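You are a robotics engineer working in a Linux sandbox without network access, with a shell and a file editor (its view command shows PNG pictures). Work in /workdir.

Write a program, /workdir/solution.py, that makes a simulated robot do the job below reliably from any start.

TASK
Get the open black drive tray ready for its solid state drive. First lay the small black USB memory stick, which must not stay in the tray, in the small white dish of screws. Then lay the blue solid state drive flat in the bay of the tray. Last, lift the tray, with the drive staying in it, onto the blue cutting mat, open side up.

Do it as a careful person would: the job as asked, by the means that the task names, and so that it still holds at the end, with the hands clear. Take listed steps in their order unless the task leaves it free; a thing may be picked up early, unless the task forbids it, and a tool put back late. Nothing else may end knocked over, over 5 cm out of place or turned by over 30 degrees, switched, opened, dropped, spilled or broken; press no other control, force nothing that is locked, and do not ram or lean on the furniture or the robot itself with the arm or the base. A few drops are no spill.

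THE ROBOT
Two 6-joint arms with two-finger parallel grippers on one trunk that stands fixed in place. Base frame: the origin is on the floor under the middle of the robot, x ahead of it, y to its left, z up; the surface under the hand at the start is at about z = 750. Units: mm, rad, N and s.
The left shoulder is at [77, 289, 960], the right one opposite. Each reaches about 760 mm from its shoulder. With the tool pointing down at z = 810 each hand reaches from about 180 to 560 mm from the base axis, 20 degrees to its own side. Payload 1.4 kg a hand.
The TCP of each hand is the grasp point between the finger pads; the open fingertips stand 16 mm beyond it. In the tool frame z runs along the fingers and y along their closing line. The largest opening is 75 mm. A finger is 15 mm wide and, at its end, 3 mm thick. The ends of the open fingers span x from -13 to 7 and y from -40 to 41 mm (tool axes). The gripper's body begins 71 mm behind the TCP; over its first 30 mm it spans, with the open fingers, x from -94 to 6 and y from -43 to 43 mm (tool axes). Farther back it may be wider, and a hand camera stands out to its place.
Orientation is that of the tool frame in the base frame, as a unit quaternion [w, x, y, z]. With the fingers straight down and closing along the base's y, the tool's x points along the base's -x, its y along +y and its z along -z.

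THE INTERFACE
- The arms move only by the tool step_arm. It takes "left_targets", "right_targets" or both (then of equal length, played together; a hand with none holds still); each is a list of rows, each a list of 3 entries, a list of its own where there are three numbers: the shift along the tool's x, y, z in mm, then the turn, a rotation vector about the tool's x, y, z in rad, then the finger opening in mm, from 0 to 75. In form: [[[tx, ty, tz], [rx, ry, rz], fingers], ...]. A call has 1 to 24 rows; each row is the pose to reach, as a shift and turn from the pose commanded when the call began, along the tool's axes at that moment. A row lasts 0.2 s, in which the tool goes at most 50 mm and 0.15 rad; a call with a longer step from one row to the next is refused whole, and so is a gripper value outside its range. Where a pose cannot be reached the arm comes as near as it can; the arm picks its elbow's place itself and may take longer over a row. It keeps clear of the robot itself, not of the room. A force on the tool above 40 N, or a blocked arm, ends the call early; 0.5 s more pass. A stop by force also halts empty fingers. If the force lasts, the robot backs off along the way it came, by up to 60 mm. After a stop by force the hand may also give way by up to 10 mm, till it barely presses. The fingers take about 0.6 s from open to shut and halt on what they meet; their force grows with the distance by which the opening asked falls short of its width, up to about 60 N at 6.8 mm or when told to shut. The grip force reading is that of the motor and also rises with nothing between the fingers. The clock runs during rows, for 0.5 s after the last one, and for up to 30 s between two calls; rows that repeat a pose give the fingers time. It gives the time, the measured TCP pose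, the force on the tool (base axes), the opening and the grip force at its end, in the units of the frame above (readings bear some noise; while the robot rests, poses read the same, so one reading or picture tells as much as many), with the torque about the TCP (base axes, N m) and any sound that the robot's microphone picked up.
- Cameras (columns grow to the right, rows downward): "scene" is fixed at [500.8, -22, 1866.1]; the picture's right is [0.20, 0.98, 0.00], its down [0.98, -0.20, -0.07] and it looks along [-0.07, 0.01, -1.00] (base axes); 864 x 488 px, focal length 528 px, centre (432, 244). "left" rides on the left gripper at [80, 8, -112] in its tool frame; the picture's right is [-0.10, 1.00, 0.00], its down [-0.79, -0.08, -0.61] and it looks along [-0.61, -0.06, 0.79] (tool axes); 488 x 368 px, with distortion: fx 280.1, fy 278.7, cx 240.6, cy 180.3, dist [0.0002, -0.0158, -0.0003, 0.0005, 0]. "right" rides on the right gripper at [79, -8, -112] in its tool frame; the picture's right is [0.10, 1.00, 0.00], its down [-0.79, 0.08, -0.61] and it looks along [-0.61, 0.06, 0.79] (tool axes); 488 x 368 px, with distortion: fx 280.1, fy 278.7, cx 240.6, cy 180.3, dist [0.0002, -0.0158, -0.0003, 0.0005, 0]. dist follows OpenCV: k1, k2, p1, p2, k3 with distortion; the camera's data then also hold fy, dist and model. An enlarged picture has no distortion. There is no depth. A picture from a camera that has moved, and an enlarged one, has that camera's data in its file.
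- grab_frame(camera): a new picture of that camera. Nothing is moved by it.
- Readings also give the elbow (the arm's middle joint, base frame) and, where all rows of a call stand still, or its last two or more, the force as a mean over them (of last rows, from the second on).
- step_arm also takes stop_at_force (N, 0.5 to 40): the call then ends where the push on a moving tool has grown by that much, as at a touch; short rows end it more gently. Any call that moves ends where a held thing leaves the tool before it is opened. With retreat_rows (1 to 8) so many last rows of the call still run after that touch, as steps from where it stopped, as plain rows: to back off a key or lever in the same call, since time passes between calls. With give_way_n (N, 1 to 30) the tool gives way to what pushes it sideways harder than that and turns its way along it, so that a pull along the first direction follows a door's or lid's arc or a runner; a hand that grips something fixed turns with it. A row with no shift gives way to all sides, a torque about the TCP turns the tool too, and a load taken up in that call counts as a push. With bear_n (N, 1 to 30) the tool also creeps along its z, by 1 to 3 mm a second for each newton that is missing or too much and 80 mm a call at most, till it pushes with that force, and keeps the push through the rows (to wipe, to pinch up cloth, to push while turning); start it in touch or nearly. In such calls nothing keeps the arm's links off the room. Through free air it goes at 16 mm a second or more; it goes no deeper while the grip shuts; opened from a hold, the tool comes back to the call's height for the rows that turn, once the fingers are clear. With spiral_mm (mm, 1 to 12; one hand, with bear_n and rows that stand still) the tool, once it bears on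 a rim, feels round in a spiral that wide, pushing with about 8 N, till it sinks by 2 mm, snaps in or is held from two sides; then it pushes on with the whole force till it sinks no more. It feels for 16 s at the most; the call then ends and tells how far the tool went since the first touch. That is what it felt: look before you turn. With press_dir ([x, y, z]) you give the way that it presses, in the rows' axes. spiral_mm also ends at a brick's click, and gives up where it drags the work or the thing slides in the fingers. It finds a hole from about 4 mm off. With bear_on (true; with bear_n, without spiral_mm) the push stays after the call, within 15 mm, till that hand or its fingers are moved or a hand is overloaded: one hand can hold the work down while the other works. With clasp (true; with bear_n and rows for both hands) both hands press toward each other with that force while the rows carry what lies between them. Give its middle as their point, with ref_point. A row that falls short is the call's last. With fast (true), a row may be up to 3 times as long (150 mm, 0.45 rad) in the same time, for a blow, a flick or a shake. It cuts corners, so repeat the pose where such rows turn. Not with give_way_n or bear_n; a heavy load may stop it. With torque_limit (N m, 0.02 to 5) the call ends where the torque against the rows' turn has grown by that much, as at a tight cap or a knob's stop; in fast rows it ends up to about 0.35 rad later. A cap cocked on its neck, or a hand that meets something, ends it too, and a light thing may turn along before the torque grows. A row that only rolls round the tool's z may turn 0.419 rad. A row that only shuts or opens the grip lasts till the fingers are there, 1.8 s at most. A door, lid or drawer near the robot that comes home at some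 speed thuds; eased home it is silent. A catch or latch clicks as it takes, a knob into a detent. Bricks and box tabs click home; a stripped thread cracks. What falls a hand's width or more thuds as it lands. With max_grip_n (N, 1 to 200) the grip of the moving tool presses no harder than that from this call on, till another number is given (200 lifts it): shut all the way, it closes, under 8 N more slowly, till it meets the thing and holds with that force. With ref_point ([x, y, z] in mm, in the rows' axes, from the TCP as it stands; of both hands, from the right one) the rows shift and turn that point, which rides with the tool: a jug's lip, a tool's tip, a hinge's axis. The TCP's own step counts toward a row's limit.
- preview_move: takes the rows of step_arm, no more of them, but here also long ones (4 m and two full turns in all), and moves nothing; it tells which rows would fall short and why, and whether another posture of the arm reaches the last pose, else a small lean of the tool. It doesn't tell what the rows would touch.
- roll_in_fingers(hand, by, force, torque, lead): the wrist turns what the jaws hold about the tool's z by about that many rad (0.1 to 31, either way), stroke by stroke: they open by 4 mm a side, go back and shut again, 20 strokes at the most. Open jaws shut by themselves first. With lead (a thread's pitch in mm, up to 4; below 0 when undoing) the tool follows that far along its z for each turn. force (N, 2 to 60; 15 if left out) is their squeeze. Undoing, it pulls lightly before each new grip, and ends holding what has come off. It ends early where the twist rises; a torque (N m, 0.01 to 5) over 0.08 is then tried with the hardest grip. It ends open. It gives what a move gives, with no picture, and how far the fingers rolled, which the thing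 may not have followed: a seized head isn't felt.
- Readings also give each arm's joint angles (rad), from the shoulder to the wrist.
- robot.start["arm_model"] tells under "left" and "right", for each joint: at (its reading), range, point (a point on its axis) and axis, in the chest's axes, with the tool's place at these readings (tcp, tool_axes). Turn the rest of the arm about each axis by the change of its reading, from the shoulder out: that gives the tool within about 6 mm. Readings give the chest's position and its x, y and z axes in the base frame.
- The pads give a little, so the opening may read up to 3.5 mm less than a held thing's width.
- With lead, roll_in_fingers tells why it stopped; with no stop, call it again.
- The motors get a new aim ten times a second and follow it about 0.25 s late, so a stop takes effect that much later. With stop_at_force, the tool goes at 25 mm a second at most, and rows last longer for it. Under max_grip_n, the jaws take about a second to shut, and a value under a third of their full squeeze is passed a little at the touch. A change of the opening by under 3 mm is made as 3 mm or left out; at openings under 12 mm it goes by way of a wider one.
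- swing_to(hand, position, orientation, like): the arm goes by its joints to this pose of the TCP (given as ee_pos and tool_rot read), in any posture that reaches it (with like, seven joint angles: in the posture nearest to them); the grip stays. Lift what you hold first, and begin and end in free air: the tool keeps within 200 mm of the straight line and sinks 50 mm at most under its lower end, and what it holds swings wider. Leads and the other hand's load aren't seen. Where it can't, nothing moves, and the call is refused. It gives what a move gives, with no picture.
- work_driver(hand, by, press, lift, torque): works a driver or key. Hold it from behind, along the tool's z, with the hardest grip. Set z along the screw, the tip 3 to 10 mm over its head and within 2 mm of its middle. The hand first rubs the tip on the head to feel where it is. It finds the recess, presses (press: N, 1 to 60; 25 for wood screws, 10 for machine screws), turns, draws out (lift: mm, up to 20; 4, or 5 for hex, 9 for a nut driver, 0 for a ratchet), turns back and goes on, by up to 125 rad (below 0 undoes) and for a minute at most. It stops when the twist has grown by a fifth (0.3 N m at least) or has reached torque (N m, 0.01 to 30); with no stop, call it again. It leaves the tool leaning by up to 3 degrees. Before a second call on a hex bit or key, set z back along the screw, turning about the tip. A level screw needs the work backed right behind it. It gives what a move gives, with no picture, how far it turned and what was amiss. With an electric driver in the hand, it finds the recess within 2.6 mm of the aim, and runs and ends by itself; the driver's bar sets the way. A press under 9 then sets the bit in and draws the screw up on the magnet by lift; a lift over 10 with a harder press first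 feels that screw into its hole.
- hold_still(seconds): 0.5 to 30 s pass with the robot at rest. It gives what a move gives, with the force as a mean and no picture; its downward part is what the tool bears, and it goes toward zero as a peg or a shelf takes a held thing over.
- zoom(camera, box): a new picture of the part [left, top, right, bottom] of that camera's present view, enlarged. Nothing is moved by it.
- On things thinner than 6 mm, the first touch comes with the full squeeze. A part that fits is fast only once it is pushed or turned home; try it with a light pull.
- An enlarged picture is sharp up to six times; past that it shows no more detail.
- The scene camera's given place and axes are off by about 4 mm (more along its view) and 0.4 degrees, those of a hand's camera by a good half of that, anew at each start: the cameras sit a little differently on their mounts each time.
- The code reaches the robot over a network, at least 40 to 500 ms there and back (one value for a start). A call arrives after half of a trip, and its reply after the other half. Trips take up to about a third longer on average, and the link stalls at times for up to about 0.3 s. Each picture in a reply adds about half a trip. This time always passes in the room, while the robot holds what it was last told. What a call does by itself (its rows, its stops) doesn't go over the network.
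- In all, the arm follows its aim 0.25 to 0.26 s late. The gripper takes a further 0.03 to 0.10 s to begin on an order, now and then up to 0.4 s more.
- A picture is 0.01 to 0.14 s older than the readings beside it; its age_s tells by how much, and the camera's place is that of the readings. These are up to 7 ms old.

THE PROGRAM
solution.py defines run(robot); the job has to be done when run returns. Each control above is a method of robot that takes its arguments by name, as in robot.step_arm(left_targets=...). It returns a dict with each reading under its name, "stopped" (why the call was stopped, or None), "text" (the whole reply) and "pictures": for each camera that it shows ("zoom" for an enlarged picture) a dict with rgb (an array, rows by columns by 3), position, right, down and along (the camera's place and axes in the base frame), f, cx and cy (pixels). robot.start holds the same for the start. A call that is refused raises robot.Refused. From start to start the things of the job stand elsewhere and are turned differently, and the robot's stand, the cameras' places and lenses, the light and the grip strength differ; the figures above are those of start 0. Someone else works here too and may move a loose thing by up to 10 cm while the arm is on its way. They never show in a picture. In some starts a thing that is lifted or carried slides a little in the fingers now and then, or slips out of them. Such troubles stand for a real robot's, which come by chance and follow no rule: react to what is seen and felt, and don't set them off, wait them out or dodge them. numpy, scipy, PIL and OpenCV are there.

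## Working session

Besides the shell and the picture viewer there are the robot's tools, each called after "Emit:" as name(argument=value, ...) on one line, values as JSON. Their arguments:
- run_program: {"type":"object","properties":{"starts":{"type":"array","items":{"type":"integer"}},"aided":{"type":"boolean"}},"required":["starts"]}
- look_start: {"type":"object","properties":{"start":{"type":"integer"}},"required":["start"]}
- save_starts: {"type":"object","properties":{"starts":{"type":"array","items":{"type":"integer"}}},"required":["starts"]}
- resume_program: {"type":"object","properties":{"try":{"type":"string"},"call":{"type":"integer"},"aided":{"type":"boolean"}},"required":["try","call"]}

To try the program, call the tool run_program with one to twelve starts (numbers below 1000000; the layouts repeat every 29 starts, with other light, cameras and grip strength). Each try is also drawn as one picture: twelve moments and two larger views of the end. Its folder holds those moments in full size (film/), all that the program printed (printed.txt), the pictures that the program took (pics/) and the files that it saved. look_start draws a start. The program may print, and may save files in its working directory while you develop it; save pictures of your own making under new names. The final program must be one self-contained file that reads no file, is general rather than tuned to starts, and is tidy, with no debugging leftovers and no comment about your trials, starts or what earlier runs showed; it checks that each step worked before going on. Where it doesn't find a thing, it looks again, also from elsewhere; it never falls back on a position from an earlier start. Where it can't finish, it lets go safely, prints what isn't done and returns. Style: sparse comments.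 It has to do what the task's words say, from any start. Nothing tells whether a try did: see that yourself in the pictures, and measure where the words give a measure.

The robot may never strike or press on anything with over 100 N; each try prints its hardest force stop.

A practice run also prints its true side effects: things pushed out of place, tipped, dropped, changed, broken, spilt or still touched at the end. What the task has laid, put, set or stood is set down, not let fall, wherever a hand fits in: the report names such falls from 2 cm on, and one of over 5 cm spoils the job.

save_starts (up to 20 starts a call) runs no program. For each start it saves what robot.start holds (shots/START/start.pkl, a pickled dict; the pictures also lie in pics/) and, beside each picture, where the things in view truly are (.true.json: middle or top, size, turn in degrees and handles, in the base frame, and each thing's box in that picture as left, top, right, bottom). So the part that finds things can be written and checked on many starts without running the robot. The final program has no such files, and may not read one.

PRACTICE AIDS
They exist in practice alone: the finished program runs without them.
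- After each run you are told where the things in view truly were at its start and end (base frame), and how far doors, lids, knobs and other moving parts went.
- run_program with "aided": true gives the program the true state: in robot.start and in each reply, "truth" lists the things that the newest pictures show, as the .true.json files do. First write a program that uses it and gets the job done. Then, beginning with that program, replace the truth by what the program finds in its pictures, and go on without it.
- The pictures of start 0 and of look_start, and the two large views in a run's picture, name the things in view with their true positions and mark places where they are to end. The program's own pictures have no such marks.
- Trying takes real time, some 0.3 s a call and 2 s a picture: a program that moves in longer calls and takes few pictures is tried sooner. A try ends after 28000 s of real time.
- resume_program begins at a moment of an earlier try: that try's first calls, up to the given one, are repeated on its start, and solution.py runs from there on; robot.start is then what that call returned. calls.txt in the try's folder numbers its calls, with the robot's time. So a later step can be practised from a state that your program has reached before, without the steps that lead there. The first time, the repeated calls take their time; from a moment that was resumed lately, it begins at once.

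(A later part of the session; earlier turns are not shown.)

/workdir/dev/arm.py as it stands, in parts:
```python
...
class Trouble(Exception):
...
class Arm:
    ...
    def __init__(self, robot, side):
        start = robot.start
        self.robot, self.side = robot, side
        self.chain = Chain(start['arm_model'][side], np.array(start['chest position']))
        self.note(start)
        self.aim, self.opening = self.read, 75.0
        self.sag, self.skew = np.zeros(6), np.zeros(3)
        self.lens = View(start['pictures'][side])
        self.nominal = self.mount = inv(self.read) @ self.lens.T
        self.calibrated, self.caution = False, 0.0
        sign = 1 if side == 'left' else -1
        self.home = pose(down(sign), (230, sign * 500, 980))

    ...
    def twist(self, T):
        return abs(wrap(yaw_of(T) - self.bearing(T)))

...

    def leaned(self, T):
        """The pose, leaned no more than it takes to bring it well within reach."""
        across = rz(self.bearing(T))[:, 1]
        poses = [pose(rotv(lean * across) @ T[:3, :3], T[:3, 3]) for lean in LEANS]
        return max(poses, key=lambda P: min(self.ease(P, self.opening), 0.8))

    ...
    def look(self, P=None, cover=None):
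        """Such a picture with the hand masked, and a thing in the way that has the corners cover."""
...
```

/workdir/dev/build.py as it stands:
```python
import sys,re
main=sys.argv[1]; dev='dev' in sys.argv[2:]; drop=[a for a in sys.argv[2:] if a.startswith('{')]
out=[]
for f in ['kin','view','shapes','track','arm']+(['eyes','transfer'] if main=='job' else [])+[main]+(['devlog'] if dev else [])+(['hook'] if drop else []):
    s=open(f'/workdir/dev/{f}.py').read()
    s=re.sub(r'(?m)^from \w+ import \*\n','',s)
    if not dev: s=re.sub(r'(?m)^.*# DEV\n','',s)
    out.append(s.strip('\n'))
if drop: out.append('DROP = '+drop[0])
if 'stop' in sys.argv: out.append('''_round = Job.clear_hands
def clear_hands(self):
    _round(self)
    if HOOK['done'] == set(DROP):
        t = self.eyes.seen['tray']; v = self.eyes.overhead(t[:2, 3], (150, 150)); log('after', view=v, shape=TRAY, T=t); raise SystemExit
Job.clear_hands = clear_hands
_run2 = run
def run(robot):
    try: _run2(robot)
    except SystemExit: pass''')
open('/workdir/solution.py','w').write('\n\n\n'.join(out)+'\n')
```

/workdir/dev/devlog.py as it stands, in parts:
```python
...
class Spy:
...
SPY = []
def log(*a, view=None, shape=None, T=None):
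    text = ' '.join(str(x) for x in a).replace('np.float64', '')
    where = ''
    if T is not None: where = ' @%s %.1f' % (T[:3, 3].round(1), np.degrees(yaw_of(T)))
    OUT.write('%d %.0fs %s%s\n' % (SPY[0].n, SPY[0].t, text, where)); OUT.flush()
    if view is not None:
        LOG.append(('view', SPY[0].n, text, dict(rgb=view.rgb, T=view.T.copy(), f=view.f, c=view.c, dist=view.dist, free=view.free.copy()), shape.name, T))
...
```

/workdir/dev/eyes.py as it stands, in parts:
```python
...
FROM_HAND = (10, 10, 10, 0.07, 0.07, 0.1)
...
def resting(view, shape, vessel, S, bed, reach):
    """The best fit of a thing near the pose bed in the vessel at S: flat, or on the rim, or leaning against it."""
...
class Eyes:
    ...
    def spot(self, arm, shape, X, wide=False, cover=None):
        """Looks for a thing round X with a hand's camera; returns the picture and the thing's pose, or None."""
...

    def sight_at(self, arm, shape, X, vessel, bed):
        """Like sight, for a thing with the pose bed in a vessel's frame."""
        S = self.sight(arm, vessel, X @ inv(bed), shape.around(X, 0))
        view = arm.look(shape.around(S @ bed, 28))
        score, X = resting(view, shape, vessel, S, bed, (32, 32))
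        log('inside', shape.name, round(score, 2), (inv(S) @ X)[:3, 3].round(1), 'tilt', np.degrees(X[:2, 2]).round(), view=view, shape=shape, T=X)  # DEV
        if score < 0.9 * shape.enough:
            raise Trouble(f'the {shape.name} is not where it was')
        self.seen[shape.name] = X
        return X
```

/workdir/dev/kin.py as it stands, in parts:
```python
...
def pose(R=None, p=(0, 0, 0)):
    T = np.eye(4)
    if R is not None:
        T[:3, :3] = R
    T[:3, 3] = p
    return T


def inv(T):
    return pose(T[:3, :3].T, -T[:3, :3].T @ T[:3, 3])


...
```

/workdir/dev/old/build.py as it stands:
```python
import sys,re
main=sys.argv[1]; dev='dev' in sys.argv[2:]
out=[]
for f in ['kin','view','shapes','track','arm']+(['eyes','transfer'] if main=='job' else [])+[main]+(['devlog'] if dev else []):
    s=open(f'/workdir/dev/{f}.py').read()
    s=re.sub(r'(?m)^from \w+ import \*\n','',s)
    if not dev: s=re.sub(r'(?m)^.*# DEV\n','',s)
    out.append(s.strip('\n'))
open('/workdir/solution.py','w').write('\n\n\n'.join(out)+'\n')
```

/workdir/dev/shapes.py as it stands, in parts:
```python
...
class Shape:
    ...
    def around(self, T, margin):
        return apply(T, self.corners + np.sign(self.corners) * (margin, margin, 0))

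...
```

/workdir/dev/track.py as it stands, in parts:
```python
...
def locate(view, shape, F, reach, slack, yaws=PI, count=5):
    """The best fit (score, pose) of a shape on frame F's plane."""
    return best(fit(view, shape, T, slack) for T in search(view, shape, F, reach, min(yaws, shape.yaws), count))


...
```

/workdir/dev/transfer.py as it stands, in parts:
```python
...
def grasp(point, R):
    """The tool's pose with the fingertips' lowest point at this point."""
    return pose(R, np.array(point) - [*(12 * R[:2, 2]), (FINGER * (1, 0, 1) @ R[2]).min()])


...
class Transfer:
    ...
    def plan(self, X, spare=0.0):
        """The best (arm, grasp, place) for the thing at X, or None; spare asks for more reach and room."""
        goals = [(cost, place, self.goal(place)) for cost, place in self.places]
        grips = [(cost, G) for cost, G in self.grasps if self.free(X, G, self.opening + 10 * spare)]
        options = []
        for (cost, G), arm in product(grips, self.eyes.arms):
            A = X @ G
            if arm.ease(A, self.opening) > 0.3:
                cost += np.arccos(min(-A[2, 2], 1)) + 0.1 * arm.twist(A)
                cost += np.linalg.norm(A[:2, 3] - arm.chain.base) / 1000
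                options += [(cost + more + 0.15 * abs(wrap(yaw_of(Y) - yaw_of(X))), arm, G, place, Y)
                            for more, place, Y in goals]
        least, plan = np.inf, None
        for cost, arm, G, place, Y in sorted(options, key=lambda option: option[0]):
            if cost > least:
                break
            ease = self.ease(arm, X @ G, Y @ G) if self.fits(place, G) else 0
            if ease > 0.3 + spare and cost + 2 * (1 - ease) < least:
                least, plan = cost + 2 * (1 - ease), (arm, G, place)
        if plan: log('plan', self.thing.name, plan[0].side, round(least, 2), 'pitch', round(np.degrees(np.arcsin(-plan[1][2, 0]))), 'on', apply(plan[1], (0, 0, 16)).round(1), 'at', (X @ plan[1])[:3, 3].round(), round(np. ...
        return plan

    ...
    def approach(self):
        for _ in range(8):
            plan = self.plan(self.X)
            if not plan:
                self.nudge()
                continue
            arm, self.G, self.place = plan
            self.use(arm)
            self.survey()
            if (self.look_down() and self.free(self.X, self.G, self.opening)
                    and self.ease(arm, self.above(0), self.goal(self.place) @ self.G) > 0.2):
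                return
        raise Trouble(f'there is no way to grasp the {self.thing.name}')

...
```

View /workdir/dev/a.png

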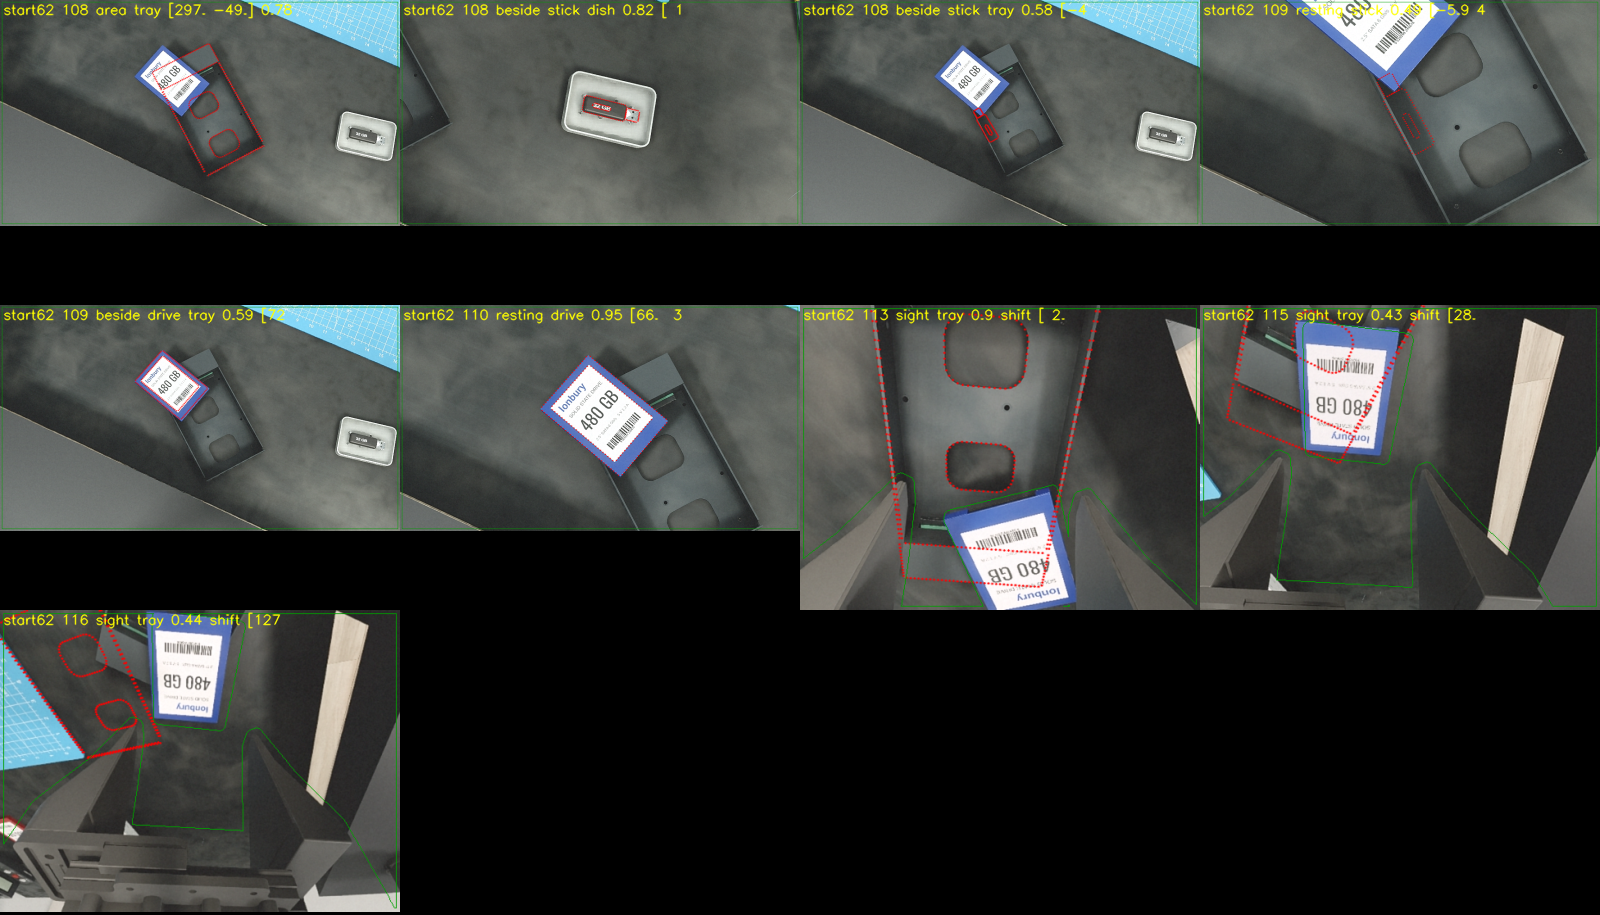

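```bash
cd /workdir/dev; grep -v -E "drift|area (dish|tray)" ../runs/019_start36/dev.txt | sed -n '/DROP/,$p' | cut -c1-150 | head -42; python3 show.py 019_start36 'stick' 30-80 raw
```

```text
27 39s DROP stick 9 at 11
30 44s PRINT dropped on purpose
37 58s beside stick dish 0.48 [42.3 -1.1  5. ] @[ 409.7 -255.9  772.3] 22.8
38 58s resting stick 0.45 [42.4 -1.3  5. ] tilt [-0.  0.] @[ 409.6 -256.1  772.3] 10.8
38 58s beside stick tray 0.62 [54.8 17.5  5. ] @[402.4 -13.3 754.6] -62.5
39 58s resting stick 0.52 [50.2 24.6 30.9] tilt [ 1. -2.] @[395.   -9.1 780.4] -63.0
40 58s area stick [ 382. -114.] 0.44 @[ 383.  -105.5  748.1] 106.0
41 58s area stick [ 382. -114.] 0.54 @[ 389.3 -131.   747.8] -79.1
42 58s close stick 0.43 @[ 390.7 -131.1  746.2] -74.7
44 68s sweep stick 0.37 @[ 348.5 -106.1  754.7] 33.1
46 70s sweep stick 0.57 @[398.4 -79.2 747.5] -155.7
47 70s sight stick 0.53 shift [-0.8  4.3  0.3] tilt [ 0.4 -0.3] @[397.6 -74.9 747.9] -149.6
49 73s sweep stick 0.61 @[424.8 -37.4 750.7] -63.9
50 73s sight stick 0.51 shift [11.9 -9.2  4.5] tilt [-0.1  2.2] @[436.6 -46.6 755.2] -61.5
52 76s sweep stick 0.55 @[360.  -99.9 744. ] -153.8
53 76s sight stick 0.36 shift [-8.8 -5.8 -2.9] tilt [-0.3 -0.1] @[ 351.2 -105.7  741.1] -156.4
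54 82s PRINT the stick was not found
56 82s beside stick dish 0.49 [40.9 -0.9  5. ] @[ 409.6 -254.6  772.2] -170.3
57 82s resting stick 0.43 [40.9 -1.7  5. ] tilt [-0.  0.] @[ 408.8 -254.8  772.2] -171.4
57 82s beside stick tray 0.61 [54.8 17.5  5. ] @[402.4 -13.4 754.5] -63.6
58 82s resting stick 0.53 [55.5 16.   1.4] tilt [-3.  5.] @[403.7 -14.4 750.9] -64.2
59 82s area stick [ 382. -114.] 0.46 @[ 383.3 -107.5  748.9] 107.2
60 82s area stick [ 382. -114.] 0.51 @[ 389.5 -129.6  749. ] -75.2
61 82s close stick 0.43 @[ 390.6 -130.7  747.6] -73.8
61 82s plan stick right 0.68 pitch 8 on [-5.6  0.   3.3] at [369. -25. 770.] 116 to [ 400. -215.  758.] -75 ease 1.0
61 82s plan stick right 1.67 pitch 15 on [6. 0. 4.] at [395. -56. 772.] 116 to [ 400. -215.  758.] -75 ease 1.0
61 82s contact right -0.25 [-0. 26.  6.] [ 0.39  0.09 -0.92] 26 [-52. -25.   0.]
64 94s sight tray 0.94 shift [1.8 3.9 1.1] tilt [ 0.6 -1.1] @[363.7 -50.3 751.1] 30.7
65 94s inside stick 0.35 [56.8 16.5  7.4] tilt [-3.  6.] @[405.4  -9.3 758.8] -62.0
65 94s PRINT the stick is not where it was
70 103s beside stick dish 0.5 [42.8 -2.3  5. ] @[ 408.6 -256.8  772.1] 10.7
71 103s resting stick 0.46 [42.6 -1.4  5. ] tilt [-0.  0.] @[ 409.5 -256.4  772.1] 11.6
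71 103s beside stick tray 0.51 [ -6.  -54.6   5. ] @[ 381.9 -105.4  754.7] 105.8
72 103s resting stick 0.49 [ -8.  -43.6  21.5] tilt [  8. -24.] @[375.  -96.6 771.2] 115.2
73 103s area stick [404. -14.] 0.4 @[386.5   3.8 751.1] 30.2
74 103s area stick [404. -14.] 0.62 @[402.7 -13.7 752.2] -63.5
75 103s close stick 0.53 @[401.  -12.5 759.6] -63.1
78 115s sweep stick 0.61 @[387.   -9.1 742.8] -166.4
79 115s sight stick 0.42 shift [  5.2 -10.   -3.7] tilt [3.4 0.4] @[392.1 -19.1 739.1] -156.6
84 130s sweep stick 0.65 @[429.1 -42.2 752.1] -56.3
85 130s sight stick 0.58 shift [-4.3 -0.7  8.2] tilt [-2.8 -1. ] @[424.8 -42.8 760.3] -59.6
87 137s PRINT there is no room for the fingers at the stick
31
```

View /workdir/dev/a.png

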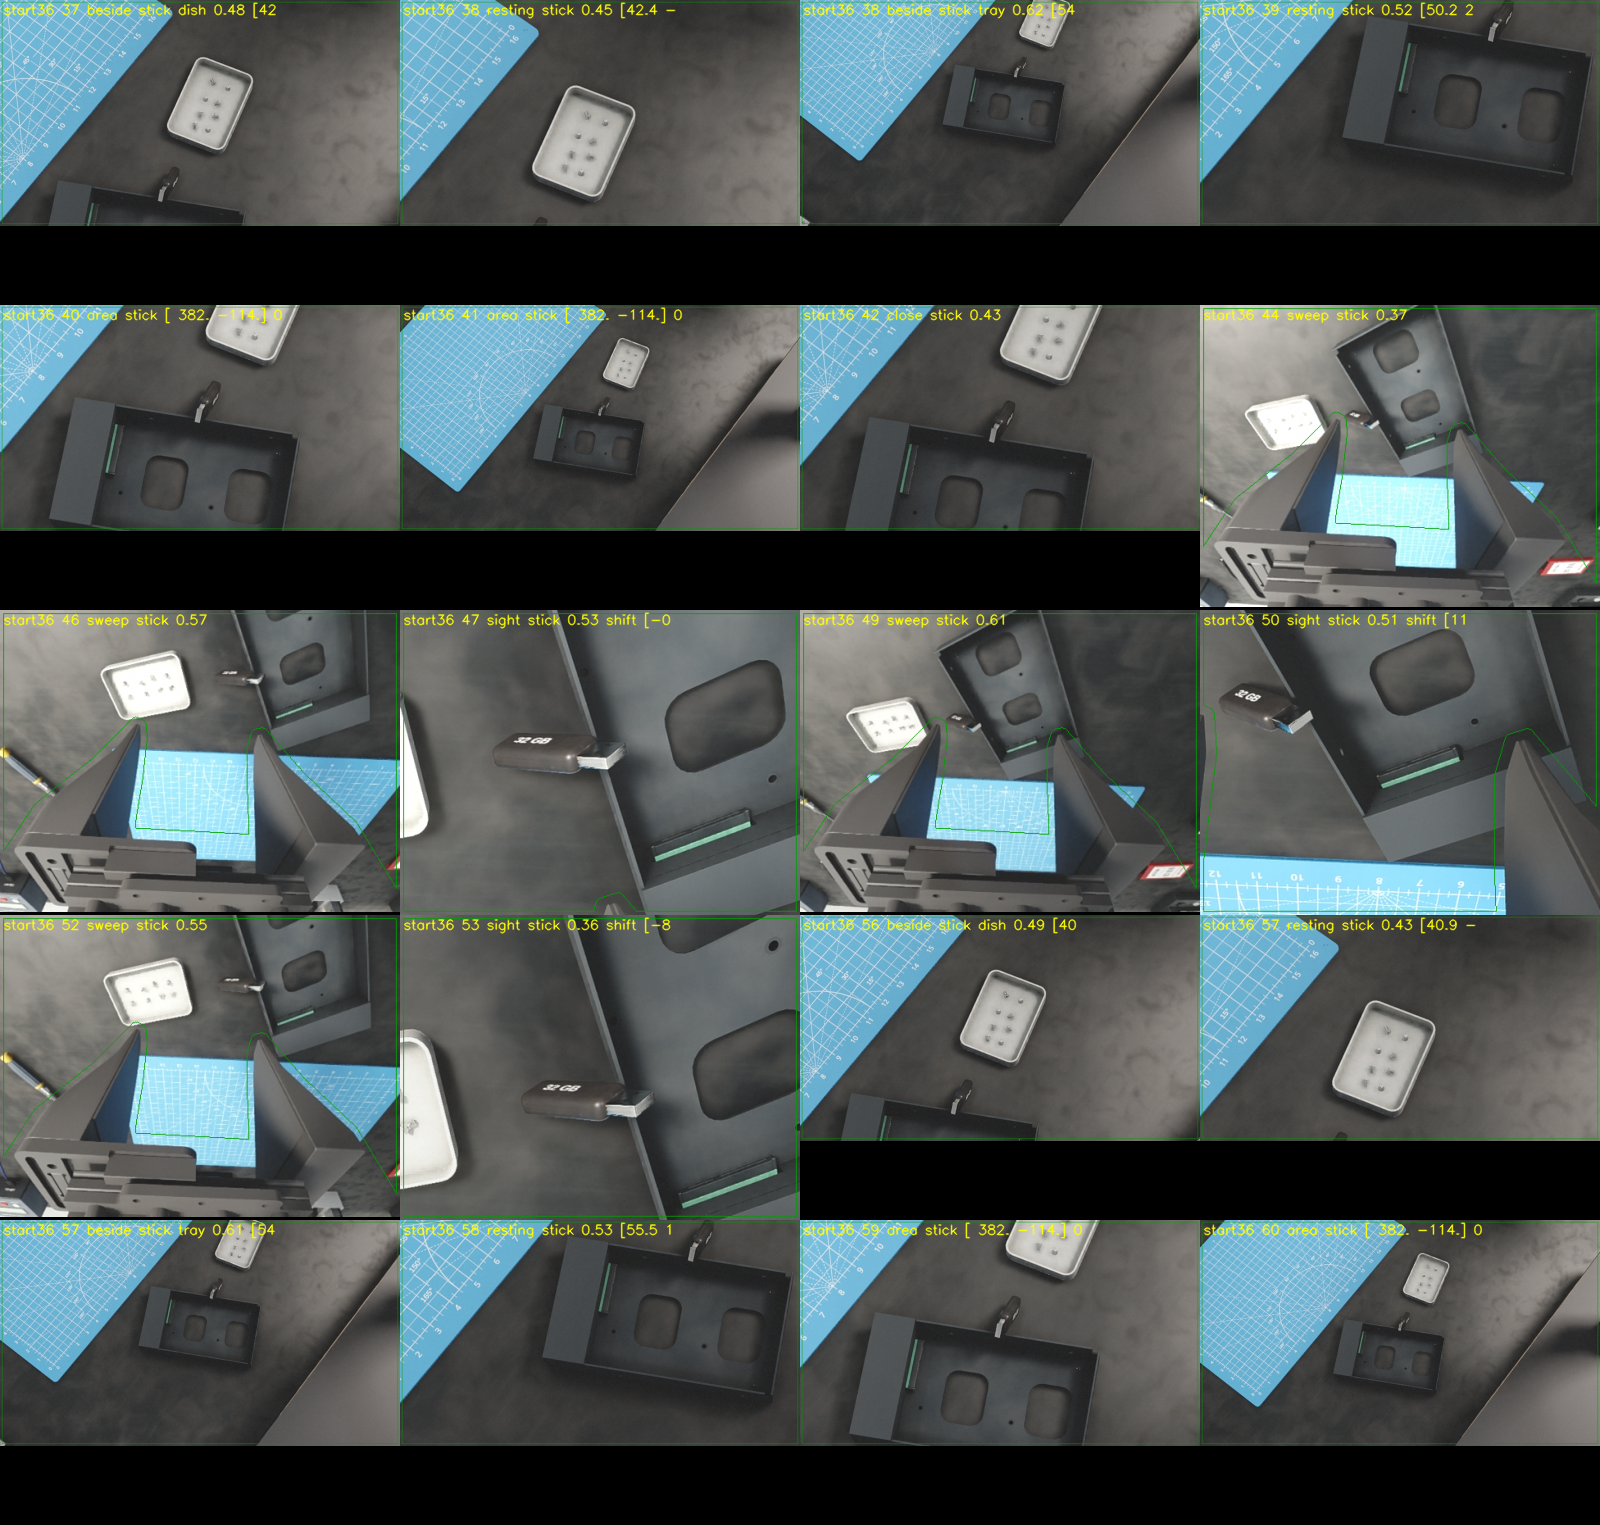

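```bash
cd /workdir/dev; python3 - <<'E'
s=open('eyes.py').read()
a=s.index('    def sight_at(')
s=s[:a]+'''    def sight_at(self, arm, shape, X, vessel, bed):
        """Like sight, for a thing with the pose bed in a vessel's frame; too little of the vessel may show."""
        S, cover = X @ inv(bed), shape.around(X, 0)
        for wide in (False, True):
            found = self.spot(arm, vessel, S, wide, cover)
            if found:
                view = arm.look(shape.around(found[1] @ bed, 28))
                score, T = resting(view, shape, vessel, found[1], bed, (32, 32))
            else:
                view = arm.look(shape.around(X, 28))
                score, T = locate(view, shape, X, (32, 32), FROM_HAND, 0.2, 4)
            log('inside', shape.name, round(score, 2), (inv(found[1] if found else S) @ T)[:3, 3].round(1), 'tilt', np.degrees(T[:2, 2]).round(), bool(found), view=view, shape=shape, T=T)  # DEV
            if score > shape.enough + (-0.06 if found else 0.14):
                self.seen[vessel.name] = found[1] if found else pose(None, (T - X)[:3, 3]) @ S
                self.seen[shape.name] = T
                return T
        raise Trouble(f'the {shape.name} is not where it was')
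'''
open('eyes.py','w').write(s)
s=open('transfer.py').read()
s=s.replace('''                cost += np.arccos(min(-A[2, 2], 1)) + 0.1 * arm.twist(A)
''','''                cost += np.arccos(min(-A[2, 2], 1)) + 0.1 * arm.twist(A) + 0.3 * arm.tries_at(A)
''')
s=s.replace('''            arm, self.G, self.place = plan
''','''            arm, self.G, self.place = plan
            arm.tried.append(self.X @ self.G)
''')
open('transfer.py','w').write(s)
s=open('arm.py').read()
s=s.replace("self.calibrated, self.caution = False, 0.0","self.calibrated, self.caution, self.tried = False, 0.0, []")
s=s.replace('''    def leaned(self, T):''','''    def tries_at(self, T):
        """How often this arm has already set out for much the same grasp."""
        return sum(T[:3, 1] @ A[:3, 1] > 0.9 and np.linalg.norm((T - A)[:3, 3]) < 40 for A in self.tried)

    def leaned(self, T):''')
open('arm.py','w').write(s)
E
python3 build.py job dev; sed -n 100,108p ../runs/019_start62/calls.txt | cut -c1-200
```

```text
100 150.1 s step_arm
101 152.9 s step_arm
102 154.5 s step_arm
103 156.5 s step_arm
104 157.9 s step_arm
105 162.7 s step_arm
106 167.4 s step_arm
107 167.5 s zoom
108 167.8 s zoom
```

Emit:
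resume_program(try="019_start62", call=106, aided=true)

```text
start 62: the program crashed; ended at 167 s after 0 calls; force stops 0; side effects: none; picture: runs/020_start62/film.png
truly, at the start (base frame, mm): usb stick middle [285.0, -69.0, 759.0], turned 142.0 degrees; white screw dish top [366.0, -305.0, 751.0], turned -79.0 degrees; solid state drive middle [292.0, 202.0, 753.0], turned -51.0 degrees; black enclosure tray bay top [287.0, -66.0, 755.0], turned 52.0 degrees; enclosure tray middle [297.0, -53.0, 766.0], turned 52.0 degrees; blue cutting mat top [650.0, -100.0, 753.0], turned -90.0 degrees; drive screw middle [369.0, -278.0, 755.0], turned -52.0 degrees; drive screw middle [352.0, -281.0, 754.0], turned 30.0 degrees; drive screw middle [370.0, -298.0, 754.0], turned 123.0 degrees; drive screw middle [357.0, -301.0, 755.0], turned -41.0 degrees; screw dish middle [366.0, -305.0, 756.0], turned -79.0 degrees; drive screw middle [377.0, -311.0, 754.0], turned 134.0 degrees; black enclosure power switch middle [349.0, 26.0, 767.0], turned to -12.0 degrees (shut -12.0, open 12.0); drive screw middle [362.0, -319.0, 754.0], turned 176.0 degrees; drive screw middle [378.0, -328.0, 755.0], turned 9.0 degrees; drive screw middle [365.0, -332.0, 754.0], turned 58.0 degrees
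truly, at the end (base frame, mm): usb stick middle [365.0, -306.0, 762.0], turned -79.0 degrees; white screw dish top [366.0, -305.0, 751.0], turned -79.0 degrees; solid state drive middle [314.0, 18.0, 785.0], turned -106.0 degrees; black enclosure tray bay top [287.0, -66.0, 755.0], turned 52.0 degrees; enclosure tray middle [297.0, -53.0, 766.0], turned 52.0 degrees; blue cutting mat top [650.0, -100.0, 753.0], turned -90.0 degrees; drive screw middle [365.0, -332.0, 754.0], turned 58.0 degrees; screw dish middle [366.0, -305.0, 756.0], turned -79.0 degrees; hard drive middle [525.0, 520.0, 763.0], turned -95.0 degrees; square usb plug middle [546.0, -581.0, 756.0], turned 160.0 degrees; screwdriver middle [574.0, -448.0, 757.0], turned -153.0 degrees; plastic backing card middle [520.0, 685.0, 750.0], turned 0.0 degrees; hard drive middle [535.0, 325.0, 763.0], turned -86.0 degrees
truly, parts that move: black enclosure power switch turns from -12 (shut) to 12 (open) degrees: -12 at the start, -12 to -12 on the way, -12 at the end; grey enclosure power switch turns from -12 (shut) to 12 (open) degrees: -12 at the start, -12 to -12 on the way, -12 at the end
Traceback (most recent call last):
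  File "solution.py", line 1304, in run
    _run(SPY[0])
    ~~~~^^^^^^^^
  File "solution.py", line 1270, in run
    for text in Job(robot).work():
                ~~~^^^^^^^
  File "solution.py", line 1218, in __init__
    self.eyes = Eyes(robot, [Arm(robot, 'left'), Arm(robot, 'right')])
                             ~~~^^^^^^^^^^^^^^^
  File "solution.py", line 471, in __init__
    self.lens = View(start['pictures'][side])
                     ~~~~~~~~~~~~~~~~~^^^^^^
KeyError: 'left'
```

```bash
cd /workdir/dev; cat devlog.py
```

```text
import pickle, time, traceback
np.set_printoptions(precision=2, suppress=True, linewidth=200)
LOG = []
class Spy:
    def __init__(self, robot):
        self.r = robot; self.start = robot.start; self.Refused = robot.Refused; self.n = 0; self.t = 0
    def __getattr__(self, name):
        def call(**kw):
            r = getattr(self.r, name)(**kw); self.n += 1; self.t = r.get('time', self.t)
            LOG.append(('call', self.n, name, kw, {k: v for k, v in r.items() if k != 'pictures'}))
            extra = [k for k in r if not k.startswith(('left_', 'right_', 'chest')) and k not in ('stopped', 'text', 'time', 'pictures', 'truth') and 'joints allow' not in k and 'stops so far' not in k and name == 'step_arm']
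            if extra or r['stopped']: log('REPLY', r['stopped'], {k: r[k] for k in extra})
            return r
        return call
SPY = []
def log(*a, view=None, shape=None, T=None):
    text = ' '.join(str(x) for x in a).replace('np.float64', '')
    where = ''
    if T is not None: where = ' @%s %.1f' % (T[:3, 3].round(1), np.degrees(yaw_of(T)))
    OUT.write('%d %.0fs %s%s\n' % (SPY[0].n, SPY[0].t, text, where)); OUT.flush()
    if view is not None:
        LOG.append(('view', SPY[0].n, text, dict(rgb=view.rgb, T=view.T.copy(), f=view.f, c=view.c, dist=view.dist, free=view.free.copy()), shape.name, T))
_run = run
def run(robot):
    global OUT
    OUT = open('dev.txt', 'w')
    SPY.append(Spy(robot))
    import builtins
    globals()['print'] = lambda *a: (builtins.print(*a), log('PRINT', *a))
    try:
        _run(SPY[0])
    finally:
        log('cpu', round(time.process_time()))
        pickle.dump(LOG, open('log.pkl', 'wb'))
```

```bash
cd /workdir/dev; python3 - <<'E'
s=open('devlog.py').read()
s=s.replace("""    SPY.append(Spy(robot))
""","""    for cam in ('scene', 'left', 'right'):
        if cam not in robot.start['pictures']: robot.start['pictures'][cam] = robot.grab_frame(camera=cam)['pictures'][cam]
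    SPY.append(Spy(robot))
""")
open('devlog.py','w').write(s)
E
python3 build.py job dev
```

```text
(no output)
```

Emit:
resume_program(try="019_start62", call=106, aided=true)

```text
start 62: the program ran to its end; ended at 273 s after 84 calls; force stops 0; side effects: none; picture: runs/021_start62/film.png
truly, at the start (base frame, mm): usb stick middle [285.0, -69.0, 759.0], turned 142.0 degrees; white screw dish top [366.0, -305.0, 751.0], turned -79.0 degrees; solid state drive middle [292.0, 202.0, 753.0], turned -51.0 degrees; black enclosure tray bay top [287.0, -66.0, 755.0], turned 52.0 degrees; enclosure tray middle [297.0, -53.0, 766.0], turned 52.0 degrees; blue cutting mat top [650.0, -100.0, 753.0], turned -90.0 degrees; drive screw middle [369.0, -278.0, 755.0], turned -52.0 degrees; drive screw middle [352.0, -281.0, 754.0], turned 30.0 degrees; drive screw middle [370.0, -298.0, 754.0], turned 123.0 degrees; drive screw middle [357.0, -301.0, 755.0], turned -41.0 degrees; screw dish middle [366.0, -305.0, 756.0], turned -79.0 degrees; drive screw middle [377.0, -311.0, 754.0], turned 134.0 degrees; black enclosure power switch middle [349.0, 26.0, 767.0], turned to -12.0 degrees (shut -12.0, open 12.0); drive screw middle [362.0, -319.0, 754.0], turned 176.0 degrees; drive screw middle [378.0, -328.0, 755.0], turned 9.0 degrees; drive screw middle [365.0, -332.0, 754.0], turned 58.0 degrees
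truly, at the end (base frame, mm): usb stick middle [365.0, -306.0, 762.0], turned -79.0 degrees; white screw dish top [366.0, -305.0, 751.0], turned -79.0 degrees; solid state drive middle [594.0, -180.0, 761.0], turned 90.0 degrees; black enclosure tray bay top [596.0, -181.0, 758.0], turned -90.0 degrees; enclosure tray middle [596.0, -197.0, 769.0], turned -90.0 degrees; blue cutting mat top [650.0, -100.0, 753.0], turned -90.0 degrees; screw dish middle [366.0, -305.0, 756.0], turned -79.0 degrees; hard drive middle [525.0, 520.0, 763.0], turned -95.0 degrees; square usb plug middle [546.0, -581.0, 756.0], turned 160.0 degrees; screwdriver middle [574.0, -448.0, 757.0], turned -153.0 degrees; rubber foot middle [503.0, 675.0, 753.0], turned -90.0 degrees; rubber foot middle [503.0, 695.0, 753.0], turned -90.0 degrees; plastic backing card middle [520.0, 685.0, 750.0], turned 0.0 degrees; hard drive middle [535.0, 325.0, 763.0], turned -86.0 degrees; rubber foot middle [537.0, 695.0, 753.0], turned -90.0 degrees
truly, parts that move: black enclosure power switch turns from -12 (shut) to 12 (open) degrees: -12 at the start, -12 to -12 on the way, -12 at the end
```

```bash
cd /workdir/dev; grep -v -E "drift|area (dish|tray)" ../runs/021_start62/dev.txt | cut -c1-150 | head -48;  grep -v -E "drift|area (dish|tray)" ../runs/019_start25/dev.txt | grep -B32 "did not get round" | cut -c1-150
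```

```text
3 0s close dish 0.45 @[556.7 341.9 728.3] 3.6
5 0s close dish 0.95 @[ 360.6 -305.3  764.4] -79.1
7 0s close tray 0.77 @[296.5 -55.8 748.6] 51.8
7 0s beside stick dish 0.82 [ 1.  -0.9  5. ] @[ 359.9 -306.5  769.4] -79.7
7 0s beside stick tray 0.43 [-18.1  43.6   5. ] @[251.1 -43.1 753.6] -130.3
8 0s resting stick 0.4 [-22.3  43.1   5. ] tilt [ 0. -0.] @[248.8 -46.7 753.5] -128.1
8 0s beside drive tray 0.59 [72.7 28.8  5.4] @[318.8  19.2 754. ] -106.0
9 0s resting drive 0.95 [66.  30.9 33.5] tilt [ 0. -0.] @[313.1  15.1 782. ] -106.0
9 0s plan drive right 0.51 pitch 0 on [0. 0. 1.] at [313.  15. 800.] 74 to [286. -69. 755.] -128 ease 1.0
12 180s calibrate right 0.86 [-3.1 -1.7  0.6] @[-3.1 -1.7  0.6] -0.1
14 182s sight tray 0.92 shift [-1.9 -9.3 -0.2] tilt [2.6 2.1] @[294.7 -65.1 749.8] 53.5
16 185s sight tray 0.39 shift [28.9 22.2  1.6] tilt [-2.   0.6] @[325.4 -33.6 751.6] 53.7
17 185s inside drive 1.0 [64.7 23.3 33. ] tilt [-0. -0.] False @[318.2   9.4 783. ] -104.2
19 187s sight tray 0.76 shift [ 2.2 -1.2  2.4] tilt [ 0.  -0.8] @[303.9 -62.7 751.9] 53.4
20 187s inside drive 0.95 [66.5 30.6 31.4] tilt [-0.  0.] True @[319.    7.9 784.4] -104.5
20 187s miss 25 [ 2.1  0.2 -0.2] z 784.4
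22 189s sight tray 0.76 shift [-0.3  0.2  0.1] tilt [ 0.1 -0.1] @[303.6 -63.5 753.1] 53.4
23 189s inside drive 0.95 [66.6 30.6 31.2] tilt [-0.  0.] True @[318.8   8.1 784.4] -104.6
23 189s miss 9 [ 0.9 -0.9 -0.6] z 784.4
25 191s sight tray 0.77 shift [-0.3  0.1  0. ] tilt [0. 0.] @[303.4 -63.5 753.2] 53.4
26 191s inside drive 0.95 [66.6 30.6 31.2] tilt [-0.  0.] True @[318.5   8.2 784.4] -104.6
26 191s miss 9 [ 0.8 -0.4 -0.3] z 784.4
27 193s lower [0.4 0.2 1.2]
28 195s gap 69.3
29 196s gap 69.3
30 196s in hand 0.99 [-0.7  0.1  1. ] [0.2 0.1 0.1] @[318.8   8.5 794.5] -104.5
31 199s gap 69.1
32 199s in hand 0.99 [ 0.1  0.  -2.7] [ 0.1 -0.9  0. ] @[290.2 -74.9 792.8] -126.2
33 199s again tray 0.93 shift [ 0.9 -0.7  1.1] @[300.6 -61.7 751.7] 53.2
35 200s again tray 0.91 shift [-0.3  0.5 -0.3] @[300.3 -61.2 751.4] 53.2
36 202s lower [-1.6  0.4 -1.2]
36 202s gap 69.1
37 202s in hand 0.99 [-0. -0. -0.] [-0.  0.  0.] @[289.7 -75.7 770.9] -126.9
38 202s again tray 0.94 shift [-0.9  0.6 -0.4] @[299.3 -60.6 751.1] 53.4
40 205s lower [-0.7  1.1 -0.5]
41 206s touch 5.937933268797337 2.8 [289.3 -75.  776.2]
42 207s gap 69.1
49 219s beside stick dish 0.82 [ 1.1 -0.9  5. ] @[ 360.  -306.7  768.8] -80.0
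49 219s beside stick tray 0.48 [-7.6 42.6  5. ] @[258.2 -35.5 754.2] -131.0
50 219s resting stick 0.38 [-15.4  42.7   5. ] tilt [0. 0.] @[253.3 -41.5 754.2] -131.1
50 219s beside drive tray 0.99 [-16.8  -1.4   5.1] @[287.2 -69.9 754.3] -128.3
52 219s plan tray right 1.29 pitch 0 on [  0. -52.  15.] at [337. -88. 781.] 52 to [ 596. -189.  753.] -90 ease 1.0
55 229s sight tray 0.96 shift [ 2.2 -5.4  1.2] tilt [-0.1 -0. ] @[298.6 -61.2 751.2] 53.5
57 231s sight tray 0.9 shift [ 0.4 -1.3  0.3] tilt [-0.4 -0.2] @[298.8 -62.7 751.5] 52.9
57 231s miss 28 [-2.3 -0.1 -0.1] z 751.8
58 233s lower [ 0.2 -0.7 -0.2]
59 235s gap 1.1
60 237s gap 1.1
103 158s plan drive left 1.88 pitch 30 on [-2.   0.   3.9] at [257. 209. 766.] -120 to [414. -65. 757.] 89 ease 0.68
103 158s contact left -0.2 [ 0. 52.  5.] [-0.34  0.19 -0.92] -30 [ 33. -19.  -0.]
105 165s sight drive 0.99 shift [-0.1 -1.9  2.6] tilt [-0.3 -0.2] @[234.2 196.7 751.1] 60.3
105 165s plan drive left 2.93 pitch 30 on [30.   0.   3.9] at [258. 210. 769.] -120 to [414. -65. 757.] 89 ease 0.69
105 165s plan drive left 2.12 pitch 22 on [30.5  0.   3.2] at [269. 218. 769.] -120 to [414. -65. 757.] 89 ease 0.99
105 165s plan drive left 1.88 pitch 22 on [18.5  0.   3.2] at [265. 223. 769.] -120 to [414. -65. 757.] 89 ease 0.91
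105 165s contact left -0.21 [ 0. 52.  5.] [-0.34  0.19 -0.92] -30 [ 33. -19.   0.]
108 171s lower [-0.3  0.5 -0.8]
109 172s touch 6.5 0.7 [193.5 218.7 768.5]
110 173s touch 3 3.6 [193.5 218.7 768.4]
112 179s drawn [219.3 204.4 772.2] [-5.6  2.5  3.8]
115 183s sight drive 0.99 shift [-1.1 -0.8  0.2] tilt [-0.2  0.1] @[252.2 184.2 751.4] 60.4
115 183s plan drive right 1.94 pitch 15 on [1.  0.  2.5] at [250. 182. 769.] 60 to [414. -65. 757.] 89 ease 0.53
120 197s sight tray 0.94 shift [ 1.   8.7 -2.4] tilt [-0.  -1.3] @[414.1 -72.8 749.9] -90.8
122 201s sight drive 1.0 shift [-0.   3.5  2.5] tilt [ 0.1 -0.9] @[251.7 187.9 753.9] 61.0
124 203s sight drive 0.99 shift [0.3 0.8 0.2] tilt [0.4 0. ] @[252.1 186.8 754. ] 60.9
124 203s miss 25 [-0.8 -0.9 -0.9] z 754.0
126 204s sight drive 0.99 shift [ 1.2 -0.5  0.1] tilt [0. 0.] @[253.5 186.3 754.1] 60.8
126 204s miss 9 [ 0.5 -1.4  2. ] z 754.1
131 208s sight drive 0.99 shift [0.2 0.3 0.5] tilt [-0.1 -0.1] @[253.8 186.6 754.6] 60.8
131 208s miss 9 [ 0.7 -0.2  1. ] z 754.6
132 210s lower [ 1.8 -0.4  3.2]
135 212s sight drive 0.99 shift [-0.9  0.2 -0.5] tilt [-0.  0.] @[252.9 186.8 754.1] 60.9
135 212s miss 25 [2.2 0.7 0.8] z 754.1
137 213s sight drive 0.99 shift [-0.2 -0.2 -0.1] tilt [-0.   0.1] @[252.6 186.6 754. ] 60.9
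137 213s miss 9 [-0.4  0.5 -0.4] z 754.0
138 215s lower [2.2 0.  3.1]
141 217s sight drive 0.99 shift [-0.3  0.5  1. ] tilt [-0.  -0.1] @[252.3 187.1 755. ] 60.9
141 217s miss 25 [0.8 0.6 1.1] z 755.0
143 218s sight drive 0.99 shift [-0.3 -0.2 -0.7] tilt [-0.   0.1] @[252.  186.8 754.3] 60.9
143 218s miss 9 [ 0.7  0.6 -2.5] z 754.3
144 220s lower [2.1 0.1 3.8]
145 221s PRINT the fingers did not get round the drive
```

```bash
cd /workdir/dev; grep -v -E "drift|area (dish|tray)" ../runs/019_start25/dev.txt | grep -A22 "did not get round" | cut -c1-150; grep calibrate ../runs/019_start25/dev.txt; python3 show.py 019_start25 'sight drive' 136-165
```

```text
145 221s PRINT the fingers did not get round the drive
150 233s beside stick dish 0.88 [-2.6  1.   5. ] @[ 303.9 -272.4  768.9] 84.3
150 233s beside stick tray 0.64 [ 60.5 -36.4   5. ] @[ 384.2 -136.8  753.3] 177.7
151 233s resting stick 0.54 [ 59.5 -36.7   5. ] tilt [-0.  0.] @[ 383.8 -135.8  753.3] 178.1
151 233s beside drive tray 0.0 [-9.5  3.7  5. ] @[426.3 -67.9 753.3] -1.3
152 233s area drive [252. 187.] 0.99 @[259.8 185.1 747.9] 60.3
152 233s plan drive right 1.0 pitch 15 on [1.  0.  2.5] at [258. 182. 768.] 60 to [423. -61. 755.] 88 ease 1.0
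155 245s sight tray 0.93 shift [-8.3  0.3  0.2] tilt [0.2 0.9] @[414.  -77.  750.2] -90.9
157 249s sight drive 1.0 shift [-8.2  2.6  3.8] tilt [ 0.1 -0.9] @[251.7 187.7 753.8] 60.9
159 251s sight drive 0.99 shift [-0.7  1.3  0.3] tilt [0.3 0.1] @[251.  187.2 754. ] 61.0
159 251s miss 25 [-0.7 -1.2 -3.2] z 754.0
161 252s sight drive 0.99 shift [ 1.9 -0.7 -0.1] tilt [-0. -0.] @[253.3 186.5 753.9] 60.8
161 252s miss 9 [ 1.8 -1.7  0.9] z 753.9
164 254s sight drive 0.99 shift [ 1.  -0.1  0.8] tilt [-0.  -0.1] @[254.2 186.4 754.8] 60.7
164 254s miss 9 [ 1.3 -1.2  2.7] z 754.7
167 256s sight drive 0.99 shift [0.1 0.1 0. ] tilt [-0.  0.] @[254.3 186.4 754.8] 60.7
167 256s miss 9 [ 0.6 -0.4  0.8] z 754.8
169 258s lower [ 0.3 -0.7  0.6]
170 260s gap 68.8
171 262s gap 68.8
172 262s in hand 0.98 [-0.1 -0.1 -0.7] [-0.  0. -0.] @[252.3 183.6 790.2] 60.8
174 269s gap 68.8
175 269s in hand 0.99 [0. 0. 0.] [-0. -0.  0.] @[416.5 -59.4 795.3] 88.8
12 20s calibrate right 0.9 [-0.3  0.3 -1.4] @[-0.3  0.3 -1.4] 0.0
99 151s calibrate left 0.84 [-4.  -0.5  1.5] @[-4.  -0.5  1.5] -0.1
7
```

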